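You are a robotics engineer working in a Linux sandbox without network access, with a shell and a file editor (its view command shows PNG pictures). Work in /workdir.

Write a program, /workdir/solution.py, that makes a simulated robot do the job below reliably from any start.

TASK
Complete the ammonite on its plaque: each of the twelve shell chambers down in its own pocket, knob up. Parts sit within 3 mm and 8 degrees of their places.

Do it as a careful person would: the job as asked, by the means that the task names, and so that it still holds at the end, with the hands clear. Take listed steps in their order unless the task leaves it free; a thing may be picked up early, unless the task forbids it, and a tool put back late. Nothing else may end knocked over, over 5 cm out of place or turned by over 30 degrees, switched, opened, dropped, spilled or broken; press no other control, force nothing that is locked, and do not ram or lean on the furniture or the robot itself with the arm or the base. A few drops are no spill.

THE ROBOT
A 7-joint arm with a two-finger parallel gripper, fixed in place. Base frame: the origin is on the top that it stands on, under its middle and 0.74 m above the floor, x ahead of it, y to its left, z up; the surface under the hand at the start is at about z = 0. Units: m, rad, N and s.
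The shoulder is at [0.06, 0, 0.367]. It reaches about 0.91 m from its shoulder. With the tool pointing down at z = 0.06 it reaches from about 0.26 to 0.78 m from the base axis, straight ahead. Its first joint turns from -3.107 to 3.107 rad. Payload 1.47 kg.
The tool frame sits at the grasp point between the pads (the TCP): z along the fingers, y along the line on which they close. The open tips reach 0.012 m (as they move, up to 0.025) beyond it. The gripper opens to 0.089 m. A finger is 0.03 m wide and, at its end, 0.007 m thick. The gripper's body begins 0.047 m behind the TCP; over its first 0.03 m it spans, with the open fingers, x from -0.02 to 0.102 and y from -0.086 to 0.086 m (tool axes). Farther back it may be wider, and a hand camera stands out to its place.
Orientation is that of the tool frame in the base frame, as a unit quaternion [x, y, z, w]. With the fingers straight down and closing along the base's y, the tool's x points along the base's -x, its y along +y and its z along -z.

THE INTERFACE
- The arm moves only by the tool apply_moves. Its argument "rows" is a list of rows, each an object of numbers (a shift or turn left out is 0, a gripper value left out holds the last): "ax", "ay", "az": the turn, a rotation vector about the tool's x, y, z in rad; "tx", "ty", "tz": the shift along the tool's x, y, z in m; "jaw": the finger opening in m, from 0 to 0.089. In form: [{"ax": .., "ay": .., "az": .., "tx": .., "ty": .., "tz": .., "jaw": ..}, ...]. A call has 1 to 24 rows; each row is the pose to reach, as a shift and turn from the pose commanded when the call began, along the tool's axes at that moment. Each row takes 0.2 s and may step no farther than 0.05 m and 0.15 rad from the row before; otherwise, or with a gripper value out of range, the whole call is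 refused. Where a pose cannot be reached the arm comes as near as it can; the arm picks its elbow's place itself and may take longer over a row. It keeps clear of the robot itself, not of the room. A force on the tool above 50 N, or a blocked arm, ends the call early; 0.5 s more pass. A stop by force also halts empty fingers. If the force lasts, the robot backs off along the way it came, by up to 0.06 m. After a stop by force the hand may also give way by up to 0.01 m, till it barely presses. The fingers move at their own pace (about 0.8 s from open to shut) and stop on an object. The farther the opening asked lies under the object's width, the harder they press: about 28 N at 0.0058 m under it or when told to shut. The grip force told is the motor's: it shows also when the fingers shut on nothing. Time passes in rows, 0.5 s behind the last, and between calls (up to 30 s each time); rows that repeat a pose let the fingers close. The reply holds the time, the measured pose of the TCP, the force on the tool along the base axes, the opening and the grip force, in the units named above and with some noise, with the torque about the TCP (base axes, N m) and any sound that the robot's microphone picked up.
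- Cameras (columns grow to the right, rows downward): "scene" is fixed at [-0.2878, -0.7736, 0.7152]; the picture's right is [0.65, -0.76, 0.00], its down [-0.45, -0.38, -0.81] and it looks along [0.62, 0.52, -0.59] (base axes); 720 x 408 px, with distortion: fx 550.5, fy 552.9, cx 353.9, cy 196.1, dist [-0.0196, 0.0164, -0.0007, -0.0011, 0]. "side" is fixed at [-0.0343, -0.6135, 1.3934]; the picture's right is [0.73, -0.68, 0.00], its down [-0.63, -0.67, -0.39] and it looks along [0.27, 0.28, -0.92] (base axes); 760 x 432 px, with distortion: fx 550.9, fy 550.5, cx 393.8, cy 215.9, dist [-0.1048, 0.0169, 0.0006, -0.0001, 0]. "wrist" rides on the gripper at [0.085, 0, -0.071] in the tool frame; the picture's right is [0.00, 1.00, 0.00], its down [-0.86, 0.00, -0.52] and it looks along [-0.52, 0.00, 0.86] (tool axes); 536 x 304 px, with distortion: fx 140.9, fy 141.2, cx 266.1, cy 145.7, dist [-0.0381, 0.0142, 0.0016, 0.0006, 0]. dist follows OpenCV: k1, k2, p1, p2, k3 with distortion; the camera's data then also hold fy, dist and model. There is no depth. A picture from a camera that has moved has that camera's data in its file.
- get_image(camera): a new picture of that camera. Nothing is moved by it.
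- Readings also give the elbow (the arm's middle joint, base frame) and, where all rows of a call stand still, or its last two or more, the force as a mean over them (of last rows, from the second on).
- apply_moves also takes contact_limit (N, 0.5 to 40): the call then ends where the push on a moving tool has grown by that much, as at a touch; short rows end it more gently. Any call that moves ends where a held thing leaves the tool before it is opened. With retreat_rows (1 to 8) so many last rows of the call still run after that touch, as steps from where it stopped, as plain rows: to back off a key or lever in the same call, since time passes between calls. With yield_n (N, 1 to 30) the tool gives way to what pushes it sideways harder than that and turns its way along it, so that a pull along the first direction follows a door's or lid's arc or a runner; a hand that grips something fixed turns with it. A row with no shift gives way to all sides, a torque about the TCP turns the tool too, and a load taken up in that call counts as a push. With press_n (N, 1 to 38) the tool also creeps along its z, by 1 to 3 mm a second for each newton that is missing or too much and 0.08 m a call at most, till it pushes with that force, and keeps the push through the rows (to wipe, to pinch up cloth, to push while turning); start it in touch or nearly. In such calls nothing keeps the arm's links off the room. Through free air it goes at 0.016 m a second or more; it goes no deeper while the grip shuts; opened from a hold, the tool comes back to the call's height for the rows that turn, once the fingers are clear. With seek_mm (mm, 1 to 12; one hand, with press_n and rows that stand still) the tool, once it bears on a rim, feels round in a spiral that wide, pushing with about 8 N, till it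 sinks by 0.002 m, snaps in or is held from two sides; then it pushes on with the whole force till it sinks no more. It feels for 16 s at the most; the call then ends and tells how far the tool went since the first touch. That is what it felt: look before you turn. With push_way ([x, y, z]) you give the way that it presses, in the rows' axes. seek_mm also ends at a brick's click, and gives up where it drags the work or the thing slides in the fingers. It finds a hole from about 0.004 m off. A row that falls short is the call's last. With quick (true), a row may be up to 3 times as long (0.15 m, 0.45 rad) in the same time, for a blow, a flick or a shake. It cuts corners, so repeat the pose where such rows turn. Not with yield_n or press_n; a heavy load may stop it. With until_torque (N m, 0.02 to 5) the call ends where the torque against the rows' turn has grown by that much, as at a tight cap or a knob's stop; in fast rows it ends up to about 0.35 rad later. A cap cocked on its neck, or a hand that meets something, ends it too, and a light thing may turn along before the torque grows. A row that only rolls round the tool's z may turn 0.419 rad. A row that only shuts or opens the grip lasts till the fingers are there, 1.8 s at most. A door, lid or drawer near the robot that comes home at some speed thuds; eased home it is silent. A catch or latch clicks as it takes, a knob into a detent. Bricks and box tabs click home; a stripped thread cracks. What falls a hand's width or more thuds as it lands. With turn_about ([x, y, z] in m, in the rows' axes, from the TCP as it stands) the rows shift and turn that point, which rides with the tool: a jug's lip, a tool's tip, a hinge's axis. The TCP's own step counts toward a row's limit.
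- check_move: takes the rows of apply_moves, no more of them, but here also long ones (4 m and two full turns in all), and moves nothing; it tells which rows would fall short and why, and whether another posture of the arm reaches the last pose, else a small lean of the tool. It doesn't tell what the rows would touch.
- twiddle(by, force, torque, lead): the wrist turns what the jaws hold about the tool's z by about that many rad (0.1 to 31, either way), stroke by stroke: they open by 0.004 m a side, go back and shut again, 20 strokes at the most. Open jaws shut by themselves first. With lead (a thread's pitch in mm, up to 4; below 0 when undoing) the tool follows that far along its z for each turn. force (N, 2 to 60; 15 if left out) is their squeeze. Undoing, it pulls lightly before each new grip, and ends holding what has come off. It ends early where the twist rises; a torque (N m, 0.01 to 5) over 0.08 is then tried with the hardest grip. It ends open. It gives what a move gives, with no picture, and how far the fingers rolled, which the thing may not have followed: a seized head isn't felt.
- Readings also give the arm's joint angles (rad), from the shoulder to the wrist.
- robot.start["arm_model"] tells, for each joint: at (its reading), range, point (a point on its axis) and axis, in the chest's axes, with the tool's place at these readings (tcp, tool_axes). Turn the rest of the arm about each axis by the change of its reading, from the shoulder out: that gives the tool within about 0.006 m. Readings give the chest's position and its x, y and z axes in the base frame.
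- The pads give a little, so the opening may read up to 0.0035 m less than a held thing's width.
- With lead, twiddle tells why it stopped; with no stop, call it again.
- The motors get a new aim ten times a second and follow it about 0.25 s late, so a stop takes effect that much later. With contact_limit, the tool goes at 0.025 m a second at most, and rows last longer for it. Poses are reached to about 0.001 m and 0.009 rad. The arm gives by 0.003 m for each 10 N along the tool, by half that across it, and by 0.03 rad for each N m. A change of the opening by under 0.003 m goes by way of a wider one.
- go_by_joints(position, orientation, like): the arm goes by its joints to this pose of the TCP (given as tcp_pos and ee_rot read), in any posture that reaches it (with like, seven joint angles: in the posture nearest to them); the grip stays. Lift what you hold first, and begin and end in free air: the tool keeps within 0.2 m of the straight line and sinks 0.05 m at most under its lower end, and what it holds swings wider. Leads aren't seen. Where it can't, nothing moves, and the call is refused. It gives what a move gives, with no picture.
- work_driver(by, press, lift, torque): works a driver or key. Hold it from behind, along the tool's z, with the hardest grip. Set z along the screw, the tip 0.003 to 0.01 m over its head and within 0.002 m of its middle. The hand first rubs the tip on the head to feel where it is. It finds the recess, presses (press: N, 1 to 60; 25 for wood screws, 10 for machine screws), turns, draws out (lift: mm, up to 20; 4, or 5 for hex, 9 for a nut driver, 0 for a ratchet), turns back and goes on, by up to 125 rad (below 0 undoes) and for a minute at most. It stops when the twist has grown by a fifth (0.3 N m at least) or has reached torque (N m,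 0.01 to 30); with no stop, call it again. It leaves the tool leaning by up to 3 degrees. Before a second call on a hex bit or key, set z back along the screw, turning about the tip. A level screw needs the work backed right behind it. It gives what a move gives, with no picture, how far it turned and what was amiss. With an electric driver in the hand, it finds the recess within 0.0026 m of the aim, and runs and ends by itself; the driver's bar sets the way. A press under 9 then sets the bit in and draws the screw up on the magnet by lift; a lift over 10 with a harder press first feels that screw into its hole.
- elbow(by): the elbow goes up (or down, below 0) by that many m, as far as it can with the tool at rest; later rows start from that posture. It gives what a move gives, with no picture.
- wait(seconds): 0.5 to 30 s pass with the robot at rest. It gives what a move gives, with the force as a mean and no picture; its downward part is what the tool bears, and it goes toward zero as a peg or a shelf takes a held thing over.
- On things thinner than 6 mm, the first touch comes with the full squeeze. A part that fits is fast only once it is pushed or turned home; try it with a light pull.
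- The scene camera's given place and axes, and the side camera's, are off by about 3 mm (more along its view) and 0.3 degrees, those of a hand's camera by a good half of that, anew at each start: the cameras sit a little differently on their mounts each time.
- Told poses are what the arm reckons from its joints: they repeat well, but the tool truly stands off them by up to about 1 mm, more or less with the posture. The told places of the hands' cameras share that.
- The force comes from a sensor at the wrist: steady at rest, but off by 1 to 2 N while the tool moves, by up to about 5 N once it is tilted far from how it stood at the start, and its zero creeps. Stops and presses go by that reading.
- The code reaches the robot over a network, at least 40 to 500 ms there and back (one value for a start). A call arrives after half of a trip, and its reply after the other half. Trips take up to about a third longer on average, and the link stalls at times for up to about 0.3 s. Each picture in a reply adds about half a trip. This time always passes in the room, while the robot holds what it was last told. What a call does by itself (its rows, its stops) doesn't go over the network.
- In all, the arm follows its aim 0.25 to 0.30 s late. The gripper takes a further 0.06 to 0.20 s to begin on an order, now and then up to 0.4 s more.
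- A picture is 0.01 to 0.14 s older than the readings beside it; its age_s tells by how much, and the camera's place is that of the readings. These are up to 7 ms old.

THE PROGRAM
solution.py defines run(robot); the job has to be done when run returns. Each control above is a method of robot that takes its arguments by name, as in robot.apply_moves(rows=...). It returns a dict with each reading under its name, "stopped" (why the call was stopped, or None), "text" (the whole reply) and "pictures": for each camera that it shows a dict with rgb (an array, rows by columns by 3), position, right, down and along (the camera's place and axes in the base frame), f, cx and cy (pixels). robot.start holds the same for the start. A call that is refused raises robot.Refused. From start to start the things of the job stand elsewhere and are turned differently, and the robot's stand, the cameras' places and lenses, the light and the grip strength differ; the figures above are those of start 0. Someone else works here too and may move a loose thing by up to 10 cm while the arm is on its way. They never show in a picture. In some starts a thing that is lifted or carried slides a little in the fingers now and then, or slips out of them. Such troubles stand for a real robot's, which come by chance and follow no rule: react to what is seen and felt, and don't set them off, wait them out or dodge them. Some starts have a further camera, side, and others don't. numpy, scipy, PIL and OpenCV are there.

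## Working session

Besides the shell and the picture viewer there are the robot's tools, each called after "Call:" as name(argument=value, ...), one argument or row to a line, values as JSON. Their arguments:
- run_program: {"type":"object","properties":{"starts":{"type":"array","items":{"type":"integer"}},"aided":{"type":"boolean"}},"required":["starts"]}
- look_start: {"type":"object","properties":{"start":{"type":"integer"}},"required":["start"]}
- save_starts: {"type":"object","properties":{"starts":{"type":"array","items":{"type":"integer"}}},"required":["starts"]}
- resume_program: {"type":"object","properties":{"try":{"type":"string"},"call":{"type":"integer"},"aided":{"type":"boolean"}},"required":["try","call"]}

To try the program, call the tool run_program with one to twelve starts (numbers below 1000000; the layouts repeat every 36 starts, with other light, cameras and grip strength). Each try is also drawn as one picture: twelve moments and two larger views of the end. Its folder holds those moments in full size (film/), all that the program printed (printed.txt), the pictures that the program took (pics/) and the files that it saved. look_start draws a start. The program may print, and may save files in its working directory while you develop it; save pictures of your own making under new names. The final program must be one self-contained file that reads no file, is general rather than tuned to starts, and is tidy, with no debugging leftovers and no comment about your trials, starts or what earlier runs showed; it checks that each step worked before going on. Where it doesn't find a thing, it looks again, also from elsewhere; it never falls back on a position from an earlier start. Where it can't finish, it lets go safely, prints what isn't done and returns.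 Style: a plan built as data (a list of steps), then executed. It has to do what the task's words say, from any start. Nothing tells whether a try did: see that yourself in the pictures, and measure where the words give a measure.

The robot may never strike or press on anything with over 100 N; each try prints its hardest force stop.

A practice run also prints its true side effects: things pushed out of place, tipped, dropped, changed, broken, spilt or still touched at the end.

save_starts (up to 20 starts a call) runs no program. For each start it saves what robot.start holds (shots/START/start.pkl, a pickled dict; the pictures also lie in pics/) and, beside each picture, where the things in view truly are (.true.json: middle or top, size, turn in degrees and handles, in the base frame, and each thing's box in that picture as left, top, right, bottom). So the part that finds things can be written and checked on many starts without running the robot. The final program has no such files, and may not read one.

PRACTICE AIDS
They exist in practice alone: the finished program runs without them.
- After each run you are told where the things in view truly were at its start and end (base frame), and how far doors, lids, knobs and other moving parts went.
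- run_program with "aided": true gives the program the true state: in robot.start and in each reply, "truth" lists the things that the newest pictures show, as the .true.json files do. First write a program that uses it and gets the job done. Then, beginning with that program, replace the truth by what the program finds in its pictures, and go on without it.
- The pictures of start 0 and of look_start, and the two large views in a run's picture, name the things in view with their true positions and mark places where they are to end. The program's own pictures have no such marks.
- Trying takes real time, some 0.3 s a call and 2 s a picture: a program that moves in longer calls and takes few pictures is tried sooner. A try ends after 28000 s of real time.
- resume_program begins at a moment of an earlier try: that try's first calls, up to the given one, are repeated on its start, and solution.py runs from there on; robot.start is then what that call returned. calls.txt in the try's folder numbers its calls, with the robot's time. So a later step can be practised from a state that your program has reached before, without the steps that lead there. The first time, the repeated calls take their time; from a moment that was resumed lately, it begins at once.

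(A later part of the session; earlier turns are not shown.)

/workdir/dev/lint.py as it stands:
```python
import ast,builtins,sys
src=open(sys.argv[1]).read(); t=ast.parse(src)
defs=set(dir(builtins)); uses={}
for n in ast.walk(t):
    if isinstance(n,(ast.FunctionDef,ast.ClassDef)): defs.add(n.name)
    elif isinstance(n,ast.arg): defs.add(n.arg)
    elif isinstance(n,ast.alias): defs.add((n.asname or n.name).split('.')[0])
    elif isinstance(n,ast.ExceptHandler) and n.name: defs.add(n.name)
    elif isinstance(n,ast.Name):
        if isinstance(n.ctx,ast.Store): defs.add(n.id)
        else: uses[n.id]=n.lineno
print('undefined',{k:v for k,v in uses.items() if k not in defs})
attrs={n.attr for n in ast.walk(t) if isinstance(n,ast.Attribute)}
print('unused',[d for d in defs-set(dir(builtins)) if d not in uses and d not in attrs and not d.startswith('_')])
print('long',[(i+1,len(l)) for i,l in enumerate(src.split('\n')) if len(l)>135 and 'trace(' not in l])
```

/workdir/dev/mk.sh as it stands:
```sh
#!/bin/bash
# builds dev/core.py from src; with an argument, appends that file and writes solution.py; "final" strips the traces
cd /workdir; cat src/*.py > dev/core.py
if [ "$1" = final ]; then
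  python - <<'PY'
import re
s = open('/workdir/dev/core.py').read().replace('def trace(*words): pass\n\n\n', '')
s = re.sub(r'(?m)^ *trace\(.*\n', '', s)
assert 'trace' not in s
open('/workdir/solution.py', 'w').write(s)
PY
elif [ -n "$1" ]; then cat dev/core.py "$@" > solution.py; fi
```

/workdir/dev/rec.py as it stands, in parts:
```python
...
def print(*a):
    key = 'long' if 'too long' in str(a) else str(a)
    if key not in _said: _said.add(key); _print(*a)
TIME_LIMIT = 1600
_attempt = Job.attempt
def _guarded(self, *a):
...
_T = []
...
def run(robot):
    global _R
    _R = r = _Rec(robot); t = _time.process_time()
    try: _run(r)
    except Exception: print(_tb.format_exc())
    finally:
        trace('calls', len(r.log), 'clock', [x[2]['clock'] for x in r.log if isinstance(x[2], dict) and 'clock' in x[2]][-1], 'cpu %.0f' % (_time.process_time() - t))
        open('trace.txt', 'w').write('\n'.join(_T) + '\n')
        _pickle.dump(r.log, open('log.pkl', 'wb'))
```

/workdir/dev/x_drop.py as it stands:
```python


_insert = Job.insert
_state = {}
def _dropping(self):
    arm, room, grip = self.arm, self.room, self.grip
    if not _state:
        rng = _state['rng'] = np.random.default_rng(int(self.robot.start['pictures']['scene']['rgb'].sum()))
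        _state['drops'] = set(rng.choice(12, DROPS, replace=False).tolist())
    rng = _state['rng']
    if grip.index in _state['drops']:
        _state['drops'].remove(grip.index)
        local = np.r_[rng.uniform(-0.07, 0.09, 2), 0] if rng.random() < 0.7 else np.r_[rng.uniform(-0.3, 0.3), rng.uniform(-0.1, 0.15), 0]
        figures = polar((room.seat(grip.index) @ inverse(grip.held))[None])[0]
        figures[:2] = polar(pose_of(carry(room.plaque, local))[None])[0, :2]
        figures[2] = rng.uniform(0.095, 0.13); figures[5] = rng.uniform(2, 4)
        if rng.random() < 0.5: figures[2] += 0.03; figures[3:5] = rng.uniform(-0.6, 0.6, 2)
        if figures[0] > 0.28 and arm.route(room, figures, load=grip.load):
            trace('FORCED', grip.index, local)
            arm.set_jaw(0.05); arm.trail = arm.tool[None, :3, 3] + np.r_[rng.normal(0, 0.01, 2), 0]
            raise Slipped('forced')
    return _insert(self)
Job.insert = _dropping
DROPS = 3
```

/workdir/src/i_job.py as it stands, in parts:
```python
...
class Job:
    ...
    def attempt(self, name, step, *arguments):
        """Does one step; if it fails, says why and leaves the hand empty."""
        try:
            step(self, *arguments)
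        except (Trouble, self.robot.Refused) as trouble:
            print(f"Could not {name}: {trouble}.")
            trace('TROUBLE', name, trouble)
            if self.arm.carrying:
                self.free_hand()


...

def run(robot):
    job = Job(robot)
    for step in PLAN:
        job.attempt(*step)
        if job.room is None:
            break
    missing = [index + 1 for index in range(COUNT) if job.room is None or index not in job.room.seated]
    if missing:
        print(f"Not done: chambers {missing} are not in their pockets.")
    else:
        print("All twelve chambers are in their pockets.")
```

Call:
run_program(
  starts=[360,361,362,365,369,371,372,373,374,375,376,377],
  aided=true,
)

```text
start 360: the program ran to its end; ended at 1606 s after 1259 calls; force stops 0; side effects: none; picture: runs/014_start360/film.png
truly, at the start (base frame, m): shell chamber middle [0.483, -0.495, 0.015], turned -161.0 degrees; shell chamber middle [0.35, 0.073, 0.024], turned 78.0 degrees; shell chamber middle [0.273, -0.033, 0.024], turned 129.0 degrees; shell chamber middle [0.167, -0.37, 0.024], turned 23.0 degrees; shell chamber middle [0.45, 0.173, 0.024], turned -122.0 degrees; shell chamber middle [0.488, -0.174, 0.015], turned -34.0 degrees; shell chamber middle [0.327, 0.166, 0.024], turned 47.0 degrees; shell chamber middle [0.067, -0.288, 0.015], turned 59.0 degrees; shell chamber middle [0.186, -0.004, 0.024], turned -175.0 degrees; shell chamber middle [0.404, -0.437, 0.024], turned -38.0 degrees; shell chamber middle [0.383, -0.591, 0.024], turned 93.0 degrees; shell chamber middle [0.495, 0.021, 0.019], turned -172.0 degrees
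truly, at the end (base frame, m): shell chamber middle [0.483, -0.495, 0.015], turned -161.0 degrees; shell chamber middle [0.35, 0.073, 0.024], turned 78.0 degrees; shell chamber middle [0.273, -0.033, 0.024], turned 129.0 degrees; shell chamber middle [0.167, -0.37, 0.024], turned 23.0 degrees; shell chamber middle [0.45, 0.173, 0.024], turned -122.0 degrees; shell chamber middle [0.488, -0.174, 0.015], turned -34.0 degrees; shell chamber middle [0.327, 0.166, 0.024], turned 47.0 degrees; shell chamber middle [0.067, -0.288, 0.015], turned 59.0 degrees; shell chamber middle [0.186, -0.004, 0.024], turned -175.0 degrees; shell chamber middle [0.404, -0.437, 0.024], turned -38.0 degrees; shell chamber middle [0.383, -0.591, 0.024], turned 93.0 degrees; shell chamber middle [0.495, 0.021, 0.019], turned -172.0 degrees; ammonite plaque middle [0.285, -0.2, 0.02], turned -90.0 degrees; fossil project board middle [0.295, -0.2, 0.005], turned -90.0 degrees
Traceback (most recent call last):
  File "solution.py", line 1805, in _guarded
    try: _attempt(self, *a)
         ~~~~~~~~^^^^^^^^^^
  File "solution.py", line 1751, in attempt
    step(self, *arguments)
    ~~~~^^^^^^^^^^^^^^^^^^
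  File "solution.py", line 1506, in find_chambers
    self.search(wanted, itertools.chain(self.leads_on_table(wanted), self.leads_on_table(wanted)))
    ~~~~~~~~~~~^^^^^^^^^^^^^^^^^^^^^^^^^^^^^^^^^^^^^^^^^^^^^^^^^^^^^^^^^^^^^^^^^^^^^^^^^^^^^^^^^^^
  File "solution.py", line 1499, in search
    self.inspect(place)
    ~~~~~~~~~~~~^^^^^^^
  File "solution.py", line 1415, in inspect
    found = recognise(room, views + earlier * on_shell, target, indices, thorough=True)
                                    ~~~~~~~~^~~~~~~~~~
TypeError: can't multiply sequence by non-int of type 'numpy.bool'

Traceback (most recent call last):
  File "solution.py", line 1805, in _guarded
    try: _attempt(self, *a)
         ~~~~~~~~^^^^^^^^^^
  File "solution.py", line 1751, in attempt
    step(self, *arguments)
    ~~~~^^^^^^^^^^^^^^^^^^
  File "solution.py", line 1692, in set_chamber
    self.search({index}, self.leads({index}, near))
    ~~~~~~~~~~~^^^^^^^^^^^^^^^^^^^^^^^^^^^^^^^^^^^^
  File "solution.py", line 1499, in search
    self.inspect(place)
    ~~~~~~~~~~~~^^^^^^^
  File "solution.py", line 1415, in inspect
    found = recognise(room, views + earlier * on_shell, target, indices, thorough=True)
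                                    ~~~~~~~~^~~~~~~~~~
TypeError: can't multiply sequence by non-int of type 'numpy.bool'

Could not set chamber 10 after all: it has taken too long.
Not done: chambers [1, 2, 3, 4, 5, 6, 7, 8, 9, 10, 11, 12] are not in their pockets.

start 361: the program ran to its end; ended at 1649 s after 1275 calls; force stops 0; side effects: none; picture: runs/014_start361/film.png
truly, at the start (base frame, m): shell chamber middle [0.318, -0.393, 0.024], turned 161.0 degrees; shell chamber middle [0.298, 0.009, 0.024], turned 78.0 degrees; shell chamber middle [0.451, 0.182, 0.024], turned -150.0 degrees; shell chamber middle [0.449, -0.31, 0.024], turned 114.0 degrees; shell chamber middle [0.213, 0.175, 0.024], turned 91.0 degrees; shell chamber middle [0.313, -0.574, 0.024], turned -6.0 degrees; shell chamber middle [0.481, 0.044, 0.02], turned 172.0 degrees; shell chamber middle [0.091, -0.335, 0.015], turned -100.0 degrees; shell chamber middle [0.186, -0.004, 0.024], turned -175.0 degrees; shell chamber middle [0.129, -0.503, 0.024], turned 138.0 degrees; shell chamber middle [0.357, -0.469, 0.024], turned -159.0 degrees; shell chamber middle [0.32, 0.16, 0.024], turned 74.0 degrees; ammonite plaque middle [0.285, -0.2, 0.02], turned -90.0 degrees; fossil project board middle [0.295, -0.2, 0.005], turned -90.0 degrees
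truly, at the end (base frame, m): shell chamber middle [0.318, -0.393, 0.024], turned 161.0 degrees; shell chamber middle [0.298, 0.009, 0.024], turned 78.0 degrees; shell chamber middle [0.451, 0.182, 0.024], turned -150.0 degrees; shell chamber middle [0.449, -0.31, 0.024], turned 114.0 degrees; shell chamber middle [0.213, 0.175, 0.024], turned 91.0 degrees; shell chamber middle [0.313, -0.574, 0.024], turned -6.0 degrees; shell chamber middle [0.481, 0.044, 0.02], turned 172.0 degrees; shell chamber middle [0.091, -0.335, 0.015], turned -100.0 degrees; shell chamber middle [0.186, -0.004, 0.024], turned -175.0 degrees; shell chamber middle [0.129, -0.503, 0.024], turned 138.0 degrees; shell chamber middle [0.357, -0.469, 0.024], turned -159.0 degrees; shell chamber middle [0.32, 0.16, 0.024], turned 74.0 degrees; ammonite plaque middle [0.285, -0.2, 0.02], turned -90.0 degrees; fossil project board middle [0.295, -0.2, 0.005], turned -90.0 degrees
Traceback (most recent call last):
  File "solution.py", line 1805, in _guarded
    try: _attempt(self, *a)
         ~~~~~~~~^^^^^^^^^^
  File "solution.py", line 1751, in attempt
    step(self, *arguments)
    ~~~~^^^^^^^^^^^^^^^^^^
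  File "solution.py", line 1506, in find_chambers
    self.search(wanted, itertools.chain(self.leads_on_table(wanted), self.leads_on_table(wanted)))
    ~~~~~~~~~~~^^^^^^^^^^^^^^^^^^^^^^^^^^^^^^^^^^^^^^^^^^^^^^^^^^^^^^^^^^^^^^^^^^^^^^^^^^^^^^^^^^^
  File "solution.py", line 1499, in search
    self.inspect(place)
    ~~~~~~~~~~~~^^^^^^^
  File "solution.py", line 1415, in inspect
    found = recognise(room, views + earlier * on_shell, target, indices, thorough=True)
                                    ~~~~~~~~^~~~~~~~~~
TypeError: can't multiply sequence by non-int of type 'numpy.bool'

Traceback (most recent call last):
  File "solution.py", line 1805, in _guarded
    try: _attempt(self, *a)
         ~~~~~~~~^^^^^^^^^^
  File "solution.py", line 1751, in attempt
    step(self, *arguments)
    ~~~~^^^^^^^^^^^^^^^^^^
  File "solution.py", line 1692, in set_chamber
    self.search({index}, self.leads({index}, near))
    ~~~~~~~~~~~^^^^^^^^^^^^^^^^^^^^^^^^^^^^^^^^^^^^
  File "solution.py", line 1499, in search
    self.inspect(place)
    ~~~~~~~~~~~~^^^^^^^
  File "solution.py", line 1415, in inspect
    found = recognise(room, views + earlier * on_shell, target, indices, thorough=True)
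                                    ~~~~~~~~^~~~~~~~~~
TypeError: can't multiply sequence by non-int of type 'numpy.bool'

Could not set chamber 10 after all: it has taken too long.
Not done: chambers [1, 2, 3, 4, 5, 6, 7, 8, 9, 10, 11, 12] are not in their pockets.

start 362: the program ran to its end; ended at 1609 s after 1087 calls; force stops 0; side effects: none; picture: runs/014_start362/film.png
truly, at the start (base frame, m): shell chamber middle [0.13, -0.23, 0.024], turned -73.0 degrees; shell chamber middle [0.496, 0.131, 0.015], turned 18.0 degrees; shell chamber middle [0.474, -0.14, 0.021], turned -37.0 degrees; shell chamber middle [0.262, -0.559, 0.024], turned 110.0 degrees; shell chamber middle [0.383, 0.126, 0.024], turned -41.0 degrees; shell chamber middle [0.23, -0.438, 0.024], turned -149.0 degrees; shell chamber middle [0.447, -0.01, 0.024], turned -145.0 degrees; shell chamber middle [0.015, -0.474, 0.015], turned -133.0 degrees; shell chamber middle [0.347, -0.021, 0.024], turned 97.0 degrees; shell chamber middle [0.092, -0.326, 0.018], turned -104.0 degrees; shell chamber middle [0.118, -0.414, 0.022], turned -99.0 degrees; shell chamber middle [0.243, 0.158, 0.024], turned -82.0 degrees; ammonite plaque middle [0.285, -0.2, 0.02], turned -90.0 degrees; fossil project board middle [0.295, -0.2, 0.005], turned -90.0 degrees
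truly, at the end (base frame, m): shell chamber middle [0.13, -0.23, 0.024], turned -73.0 degrees; shell chamber middle [0.496, 0.131, 0.015], turned 18.0 degrees; shell chamber middle [0.474, -0.14, 0.021], turned -37.0 degrees; shell chamber middle [0.262, -0.559, 0.024], turned 110.0 degrees; shell chamber middle [0.383, 0.126, 0.024], turned -41.0 degrees; shell chamber middle [0.23, -0.438, 0.024], turned -149.0 degrees; shell chamber middle [0.447, -0.01, 0.024], turned -145.0 degrees; shell chamber middle [0.015, -0.474, 0.015], turned -133.0 degrees; shell chamber middle [0.401, 0.061, 0.024], turned 87.0 degrees; shell chamber middle [0.092, -0.326, 0.018], turned -104.0 degrees; shell chamber middle [0.118, -0.414, 0.022], turned -99.0 degrees; shell chamber middle [0.243, 0.158, 0.024], turned -82.0 degrees; ammonite plaque middle [0.285, -0.2, 0.02], turned -90.0 degrees; fossil project board middle [0.295, -0.2, 0.005], turned -90.0 degrees
Traceback (most recent call last):
  File "solution.py", line 1805, in _guarded
    try: _attempt(self, *a)
         ~~~~~~~~^^^^^^^^^^
  File "solution.py", line 1751, in attempt
    step(self, *arguments)
    ~~~~^^^^^^^^^^^^^^^^^^
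  File "solution.py", line 1506, in find_chambers
    self.search(wanted, itertools.chain(self.leads_on_table(wanted), self.leads_on_table(wanted)))
    ~~~~~~~~~~~^^^^^^^^^^^^^^^^^^^^^^^^^^^^^^^^^^^^^^^^^^^^^^^^^^^^^^^^^^^^^^^^^^^^^^^^^^^^^^^^^^^
  File "solution.py", line 1499, in search
    self.inspect(place)
    ~~~~~~~~~~~~^^^^^^^
  File "solution.py", line 1415, in inspect
    found = recognise(room, views + earlier * on_shell, target, indices, thorough=True)
                                    ~~~~~~~~^~~~~~~~~~
TypeError: can't multiply sequence by non-int of type 'numpy.bool'

Traceback (most recent call last):
  File "solution.py", line 1805, in _guarded
    try: _attempt(self, *a)
         ~~~~~~~~^^^^^^^^^^
  File "solution.py", line 1751, in attempt
    step(self, *arguments)
    ~~~~^^^^^^^^^^^^^^^^^^
  File "solution.py", line 1692, in set_chamber
    self.search({index}, self.leads({index}, near))
    ~~~~~~~~~~~^^^^^^^^^^^^^^^^^^^^^^^^^^^^^^^^^^^^
  File "solution.py", line 1499, in search
    self.inspect(place)
    ~~~~~~~~~~~~^^^^^^^
  File "solution.py", line 1415, in inspect
    found = recognise(room, views + earlier * on_shell, target, indices, thorough=True)
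                                    ~~~~~~~~^~~~~~~~~~
TypeError: can't multiply sequence by non-int of type 'numpy.bool'

Could not set chamber 5 after all: it has taken too long.
Not done: chambers [1, 2, 3, 4, 5, 6, 7, 8, 9, 10, 11, 12] are not in their pockets.

start 365: the simulator could not run this start; take another

start 369: the simulator could not run this start; take another

start 371: the program ran to its end; ended at 1635 s after 1245 calls; force stops 0; side effects: none; picture: runs/014_start371/film.png
truly, at the start (base frame, m): shell chamber middle [0.214, -0.449, 0.024], turned -54.0 degrees; shell chamber middle [0.438, 0.062, 0.024], turned 119.0 degrees; shell chamber middle [0.281, -0.007, 0.024], turned -166.0 degrees; shell chamber middle [0.307, -0.633, 0.024], turned -88.0 degrees; shell chamber middle [0.387, 0.119, 0.024], turned 16.0 degrees; shell chamber middle [0.447, -0.529, 0.024], turned 160.0 degrees; shell chamber middle [0.249, 0.12, 0.024], turned 111.0 degrees; shell chamber middle [0.061, -0.227, 0.015], turned -93.0 degrees; shell chamber middle [0.186, -0.054, 0.024], turned -175.0 degrees; shell chamber middle [0.451, -0.625, 0.024], turned 30.0 degrees; shell chamber middle [0.158, -0.645, 0.023], turned 158.0 degrees; shell chamber middle [0.498, -0.135, 0.018], turned -156.0 degrees; ammonite plaque middle [0.285, -0.25, 0.02], turned -90.0 degrees; fossil project board middle [0.295, -0.25, 0.005], turned -90.0 degrees
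truly, at the end (base frame, m): shell chamber middle [0.214, -0.449, 0.024], turned -54.0 degrees; shell chamber middle [0.438, 0.062, 0.024], turned 119.0 degrees; shell chamber middle [0.281, -0.007, 0.024], turned -166.0 degrees; shell chamber middle [0.307, -0.633, 0.024], turned -88.0 degrees; shell chamber middle [0.387, 0.119, 0.024], turned 16.0 degrees; shell chamber middle [0.447, -0.529, 0.024], turned 160.0 degrees; shell chamber middle [0.249, 0.12, 0.024], turned 111.0 degrees; shell chamber middle [0.061, -0.227, 0.015], turned -93.0 degrees; shell chamber middle [0.186, -0.054, 0.024], turned -175.0 degrees; shell chamber middle [0.451, -0.625, 0.024], turned 30.0 degrees; shell chamber middle [0.158, -0.645, 0.023], turned 158.0 degrees; shell chamber middle [0.498, -0.135, 0.018], turned -156.0 degrees; ammonite plaque middle [0.285, -0.25, 0.02], turned -90.0 degrees; fossil project board middle [0.295, -0.25, 0.005], turned -90.0 degrees
Traceback (most recent call last):
  File "solution.py", line 1805, in _guarded
    try: _attempt(self, *a)
         ~~~~~~~~^^^^^^^^^^
  File "solution.py", line 1751, in attempt
    step(self, *arguments)
    ~~~~^^^^^^^^^^^^^^^^^^
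  File "solution.py", line 1506, in find_chambers
    self.search(wanted, itertools.chain(self.leads_on_table(wanted), self.leads_on_table(wanted)))
    ~~~~~~~~~~~^^^^^^^^^^^^^^^^^^^^^^^^^^^^^^^^^^^^^^^^^^^^^^^^^^^^^^^^^^^^^^^^^^^^^^^^^^^^^^^^^^^
  File "solution.py", line 1499, in search
    self.inspect(place)
    ~~~~~~~~~~~~^^^^^^^
  File "solution.py", line 1415, in inspect
    found = recognise(room, views + earlier * on_shell, target, indices, thorough=True)
                                    ~~~~~~~~^~~~~~~~~~
TypeError: can't multiply sequence by non-int of type 'numpy.bool'

Traceback (most recent call last):
  File "solution.py", line 1805, in _guarded
    try: _attempt(self, *a)
         ~~~~~~~~^^^^^^^^^^
  File "solution.py", line 1751, in attempt
    step(self, *arguments)
    ~~~~^^^^^^^^^^^^^^^^^^
  File "solution.py", line 1692, in set_chamber
    self.search({index}, self.leads({index}, near))
    ~~~~~~~~~~~^^^^^^^^^^^^^^^^^^^^^^^^^^^^^^^^^^^^
  File "solution.py", line 1499, in search
    self.inspect(place)
    ~~~~~~~~~~~~^^^^^^^
  File "solution.py", line 1415, in inspect
    found = recognise(room, views + earlier * on_shell, target, indices, thorough=True)
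                                    ~~~~~~~~^~~~~~~~~~
TypeError: can't multiply sequence by non-int of type 'numpy.bool'

Could not set chamber 9 after all: it has taken too long.
Not done: chambers [1, 2, 3, 4, 5, 6, 7, 8, 9, 10, 11, 12] are not in their pockets.

start 372: the simulator could not run this start; take another

start 373: the simulator could not run this start; take another

start 374: the simulator could not run this start; take another

start 375: the simulator could not run this start; take another

start 376: the program ran to its end; ended at 1606 s after 1209 calls; force stops 0; side effects: none; picture: runs/014_start376/film.png
truly, at the start (base frame, m): shell chamber middle [0.308, -0.545, 0.024], turned 167.0 degrees; shell chamber middle [0.331, -0.069, 0.024], turned 162.0 degrees; shell chamber middle [0.46, -0.037, 0.024], turned 6.0 degrees; shell chamber middle [0.306, -0.658, 0.018], turned 38.0 degrees; shell chamber middle [0.373, 0.012, 0.024], turned 52.0 degrees; shell chamber middle [0.484, -0.388, 0.018], turned 82.0 degrees; shell chamber middle [0.477, -0.152, 0.02], turned 53.0 degrees; shell chamber middle [0.05, -0.532, 0.015], turned 34.0 degrees; shell chamber middle [0.186, -0.054, 0.024], turned -175.0 degrees; shell chamber middle [0.247, -0.464, 0.024], turned 1.0 degrees; shell chamber middle [0.494, -0.249, 0.019], turned 94.0 degrees; shell chamber middle [0.254, 0.107, 0.024], turned 165.0 degrees; ammonite plaque middle [0.285, -0.25, 0.02], turned -90.0 degrees
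truly, at the end (base frame, m): shell chamber middle [0.305, -0.458, 0.024], turned 174.0 degrees; shell chamber middle [0.331, -0.069, 0.024], turned 162.0 degrees; shell chamber middle [0.46, -0.037, 0.024], turned 6.0 degrees; shell chamber middle [0.306, -0.658, 0.018], turned 38.0 degrees; shell chamber middle [0.373, 0.012, 0.024], turned 52.0 degrees; shell chamber middle [0.484, -0.388, 0.018], turned 82.0 degrees; shell chamber middle [0.477, -0.152, 0.02], turned 53.0 degrees; shell chamber middle [0.05, -0.532, 0.015], turned 34.0 degrees; shell chamber middle [0.186, -0.054, 0.024], turned -175.0 degrees; shell chamber middle [0.247, -0.464, 0.024], turned 1.0 degrees; shell chamber middle [0.494, -0.249, 0.019], turned 94.0 degrees; shell chamber middle [0.254, 0.107, 0.024], turned 165.0 degrees; ammonite plaque middle [0.285, -0.25, 0.02], turned -90.0 degrees; fossil project board middle [0.295, -0.25, 0.005], turned -90.0 degrees; orange t-shirt middle [0.36, 0.273, 0.022], its own corners (two of the hem, then the upper outer ends) [[0.337, 0.323, 0.003], [0.366, 0.269, 0.002], [0.298, 0.241, 0.001], [0.475, 0.317, 0.002]], the middle of its top edge [0.395, 0.228, 0.002], 22% lying open
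Traceback (most recent call last):
  File "solution.py", line 1805, in _guarded
    try: _attempt(self, *a)
         ~~~~~~~~^^^^^^^^^^
  File "solution.py", line 1751, in attempt
    step(self, *arguments)
    ~~~~^^^^^^^^^^^^^^^^^^
  File "solution.py", line 1506, in find_chambers
    self.search(wanted, itertools.chain(self.leads_on_table(wanted), self.leads_on_table(wanted)))
    ~~~~~~~~~~~^^^^^^^^^^^^^^^^^^^^^^^^^^^^^^^^^^^^^^^^^^^^^^^^^^^^^^^^^^^^^^^^^^^^^^^^^^^^^^^^^^^
  File "solution.py", line 1499, in search
    self.inspect(place)
    ~~~~~~~~~~~~^^^^^^^
  File "solution.py", line 1415, in inspect
    found = recognise(room, views + earlier * on_shell, target, indices, thorough=True)
                                    ~~~~~~~~^~~~~~~~~~
TypeError: can't multiply sequence by non-int of type 'numpy.bool'

Traceback (most recent call last):
  File "solution.py", line 1805, in _guarded
    try: _attempt(self, *a)
         ~~~~~~~~^^^^^^^^^^
  File "solution.py", line 1751, in attempt
    step(self, *arguments)
    ~~~~^^^^^^^^^^^^^^^^^^
  File "solution.py", line 1692, in set_chamber
    self.search({index}, self.leads({index}, near))
    ~~~~~~~~~~~^^^^^^^^^^^^^^^^^^^^^^^^^^^^^^^^^^^^
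  File "solution.py", line 1499, in search
    self.inspect(place)
    ~~~~~~~~~~~~^^^^^^^
  File "solution.py", line 1415, in inspect
    found = recognise(room, views + earlier * on_shell, target, indices, thorough=True)
                                    ~~~~~~~~^~~~~~~~~~
TypeError: can't multiply sequence by non-int of type 'numpy.bool'

Could not set chamber 9 after all: it has taken too long.
Not done: chambers [1, 2, 3, 4, 5, 6, 7, 8, 9, 10, 11, 12] are not in their pockets.

start 377: the simulator could not run this start; take another
```

```bash
cd /workdir; cat > /tmp/ed.py <<'EOF'
def sub(path, old, new):
    s = open(path).read()
    assert s.count(old) == 1, (path, old[:60], s.count(old))
    open(path, 'w').write(s.replace(old, new))
J = 'src/i_job.py'
sub(J, "views + earlier * on_shell", "views + earlier if on_shell else views")
sub(J, '''        """Does one step; if it fails, says why and leaves the hand empty."""''', '''        """Does one step; however that fails, says why and leaves the hand empty for the next."""''')
sub(J, "        except (Trouble, self.robot.Refused) as trouble:", "        except Exception as trouble:")
s = open('dev/rec.py').read()
a, b = s.index("_attempt = Job.attempt"), s.index("def run(robot):")
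s = s[:a] + '''_T = []
class _Abort(BaseException): pass
def trace(*w):
    _T.append('[%d] ' % (len(_R.log) - 1) + ' '.join(map(str, w)).replace('np.float64', ''))
    if w[0] == 'TROUBLE' and not isinstance(w[-1], (Trouble, _R.Refused)):
        print(_tb.format_exc()[-500:]); raise _Abort()
''' + s[b:]
s = s.replace("    except Exception: print(_tb.format_exc())", "    except _Abort: pass\n    except Exception: print(_tb.format_exc()[-500:])")
open('dev/rec.py', 'w').write(s)
EOF
python /tmp/ed.py; rm -rf runs/014_*; dev/mk.sh dev/x_drop.py dev/rec.py; timeout 60 python dev/lint.py solution.py | head -2; free -m | head -2
```

```text
undefined {}
unused ['words']
               total        used        free      shared  buff/cache   available
Mem:            3984         361        3654          13         186        3623
```

Call:
run_program(
  starts=[365,369],
  aided=true,
)

```text
start 365: the program ran to its end; ended at 937 s after 643 calls; force stops 0; side effects: none; picture: runs/015_start365/film.png
truly, at the start (base frame, m): shell chamber middle [0.149, -0.413, 0.024], turned 114.0 degrees; shell chamber middle [0.273, 0.042, 0.024], turned -162.0 degrees; shell chamber middle [0.452, -0.193, 0.024], turned 56.0 degrees; shell chamber middle [0.074, -0.381, 0.015], turned -115.0 degrees; shell chamber middle [0.222, 0.142, 0.024], turned 109.0 degrees; shell chamber middle [0.487, -0.448, 0.015], turned -99.0 degrees; shell chamber middle [0.349, 0.001, 0.024], turned 86.0 degrees; shell chamber middle [0.247, -0.486, 0.024], turned -69.0 degrees; shell chamber middle [0.407, 0.108, 0.024], turned 57.0 degrees; shell chamber middle [0.215, -0.394, 0.024], turned 14.0 degrees; shell chamber middle [0.401, -0.563, 0.024], turned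 -141.0 degrees; shell chamber middle [0.304, 0.121, 0.024], turned 65.0 degrees
truly, at the end (base frame, m): shell chamber middle [0.294, -0.189, 0.038], turned -88.0 degrees; shell chamber middle [0.272, -0.179, 0.038], turned -90.0 degrees; shell chamber middle [0.244, -0.181, 0.038], turned -90.0 degrees; shell chamber middle [0.224, -0.194, 0.038], turned -89.0 degrees; shell chamber middle [0.216, -0.225, 0.038], turned -90.0 degrees; shell chamber middle [0.222, -0.258, 0.038], turned -90.0 degrees; shell chamber middle [0.243, -0.279, 0.038], turned -90.0 degrees; shell chamber middle [0.285, -0.283, 0.038], turned -90.0 degrees; shell chamber middle [0.322, -0.272, 0.038], turned -90.0 degrees; shell chamber middle [0.341, -0.239, 0.038], turned -89.0 degrees; shell chamber middle [0.342, -0.185, 0.038], turned -90.0 degrees; shell chamber middle [0.321, -0.147, 0.038], turned -90.0 degrees; ammonite plaque middle [0.285, -0.2, 0.02], turned -90.0 degrees; fossil project board middle [0.295, -0.2, 0.005], turned -90.0 degrees
All twelve chambers are in their pockets.

start 369: the program ran to its end; ended at 1041 s after 635 calls; force stops 0; side effects: none; picture: runs/015_start369/film.png
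truly, at the start (base frame, m): shell chamber middle [0.458, -0.44, 0.024], turned 10.0 degrees; shell chamber middle [0.367, 0.027, 0.024], turned -63.0 degrees; shell chamber middle [0.43, -0.113, 0.024], turned -36.0 degrees; shell chamber middle [0.07, -0.462, 0.015], turned 147.0 degrees; shell chamber middle [0.447, 0.089, 0.024], turned 10.0 degrees; shell chamber middle [0.183, -0.575, 0.024], turned -30.0 degrees; shell chamber middle [0.357, -0.062, 0.024], turned -120.0 degrees; shell chamber middle [0.278, -0.671, 0.024], turned 136.0 degrees; shell chamber middle [0.186, -0.104, 0.024], turned -175.0 degrees; shell chamber middle [0.497, -0.26, 0.018], turned 69.0 degrees; shell chamber middle [0.19, -0.684, 0.024], turned -60.0 degrees; shell chamber middle [0.267, -0.002, 0.024], turned -110.0 degrees; ammonite plaque middle [0.285, -0.3, 0.02], turned -90.0 degrees; fossil project board middle [0.295, -0.3, 0.005], turned -90.0 degrees
truly, at the end (base frame, m): shell chamber middle [0.294, -0.289, 0.038], turned -90.0 degrees; shell chamber middle [0.272, -0.28, 0.038], turned -90.0 degrees; shell chamber middle [0.243, -0.281, 0.038], turned -90.0 degrees; shell chamber middle [0.223, -0.295, 0.038], turned -89.0 degrees; shell chamber middle [0.216, -0.326, 0.038], turned -90.0 degrees; shell chamber middle [0.222, -0.358, 0.038], turned -90.0 degrees; shell chamber middle [0.243, -0.379, 0.038], turned -90.0 degrees; shell chamber middle [0.286, -0.383, 0.038], turned -90.0 degrees; shell chamber middle [0.323, -0.372, 0.038], turned -90.0 degrees; shell chamber middle [0.342, -0.339, 0.038], turned -90.0 degrees; shell chamber middle [0.342, -0.285, 0.038], turned -90.0 degrees; shell chamber middle [0.322, -0.246, 0.038], turned -90.0 degrees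; ammonite plaque middle [0.285, -0.3, 0.02], turned -90.0 degrees; fossil project board middle [0.295, -0.3, 0.005], turned -90.0 degrees
All twelve chambers are in their pockets.
```

```bash
cd /workdir; dev/mk.sh final; timeout 60 python dev/lint.py solution.py; cp solution.py dev/final_v1.py; md5sum solution.py
```

```text
undefined {}
unused ['run']
long []
f8bc4f22ae2a793b2b02006aeb1c6e2a  solution.py
```

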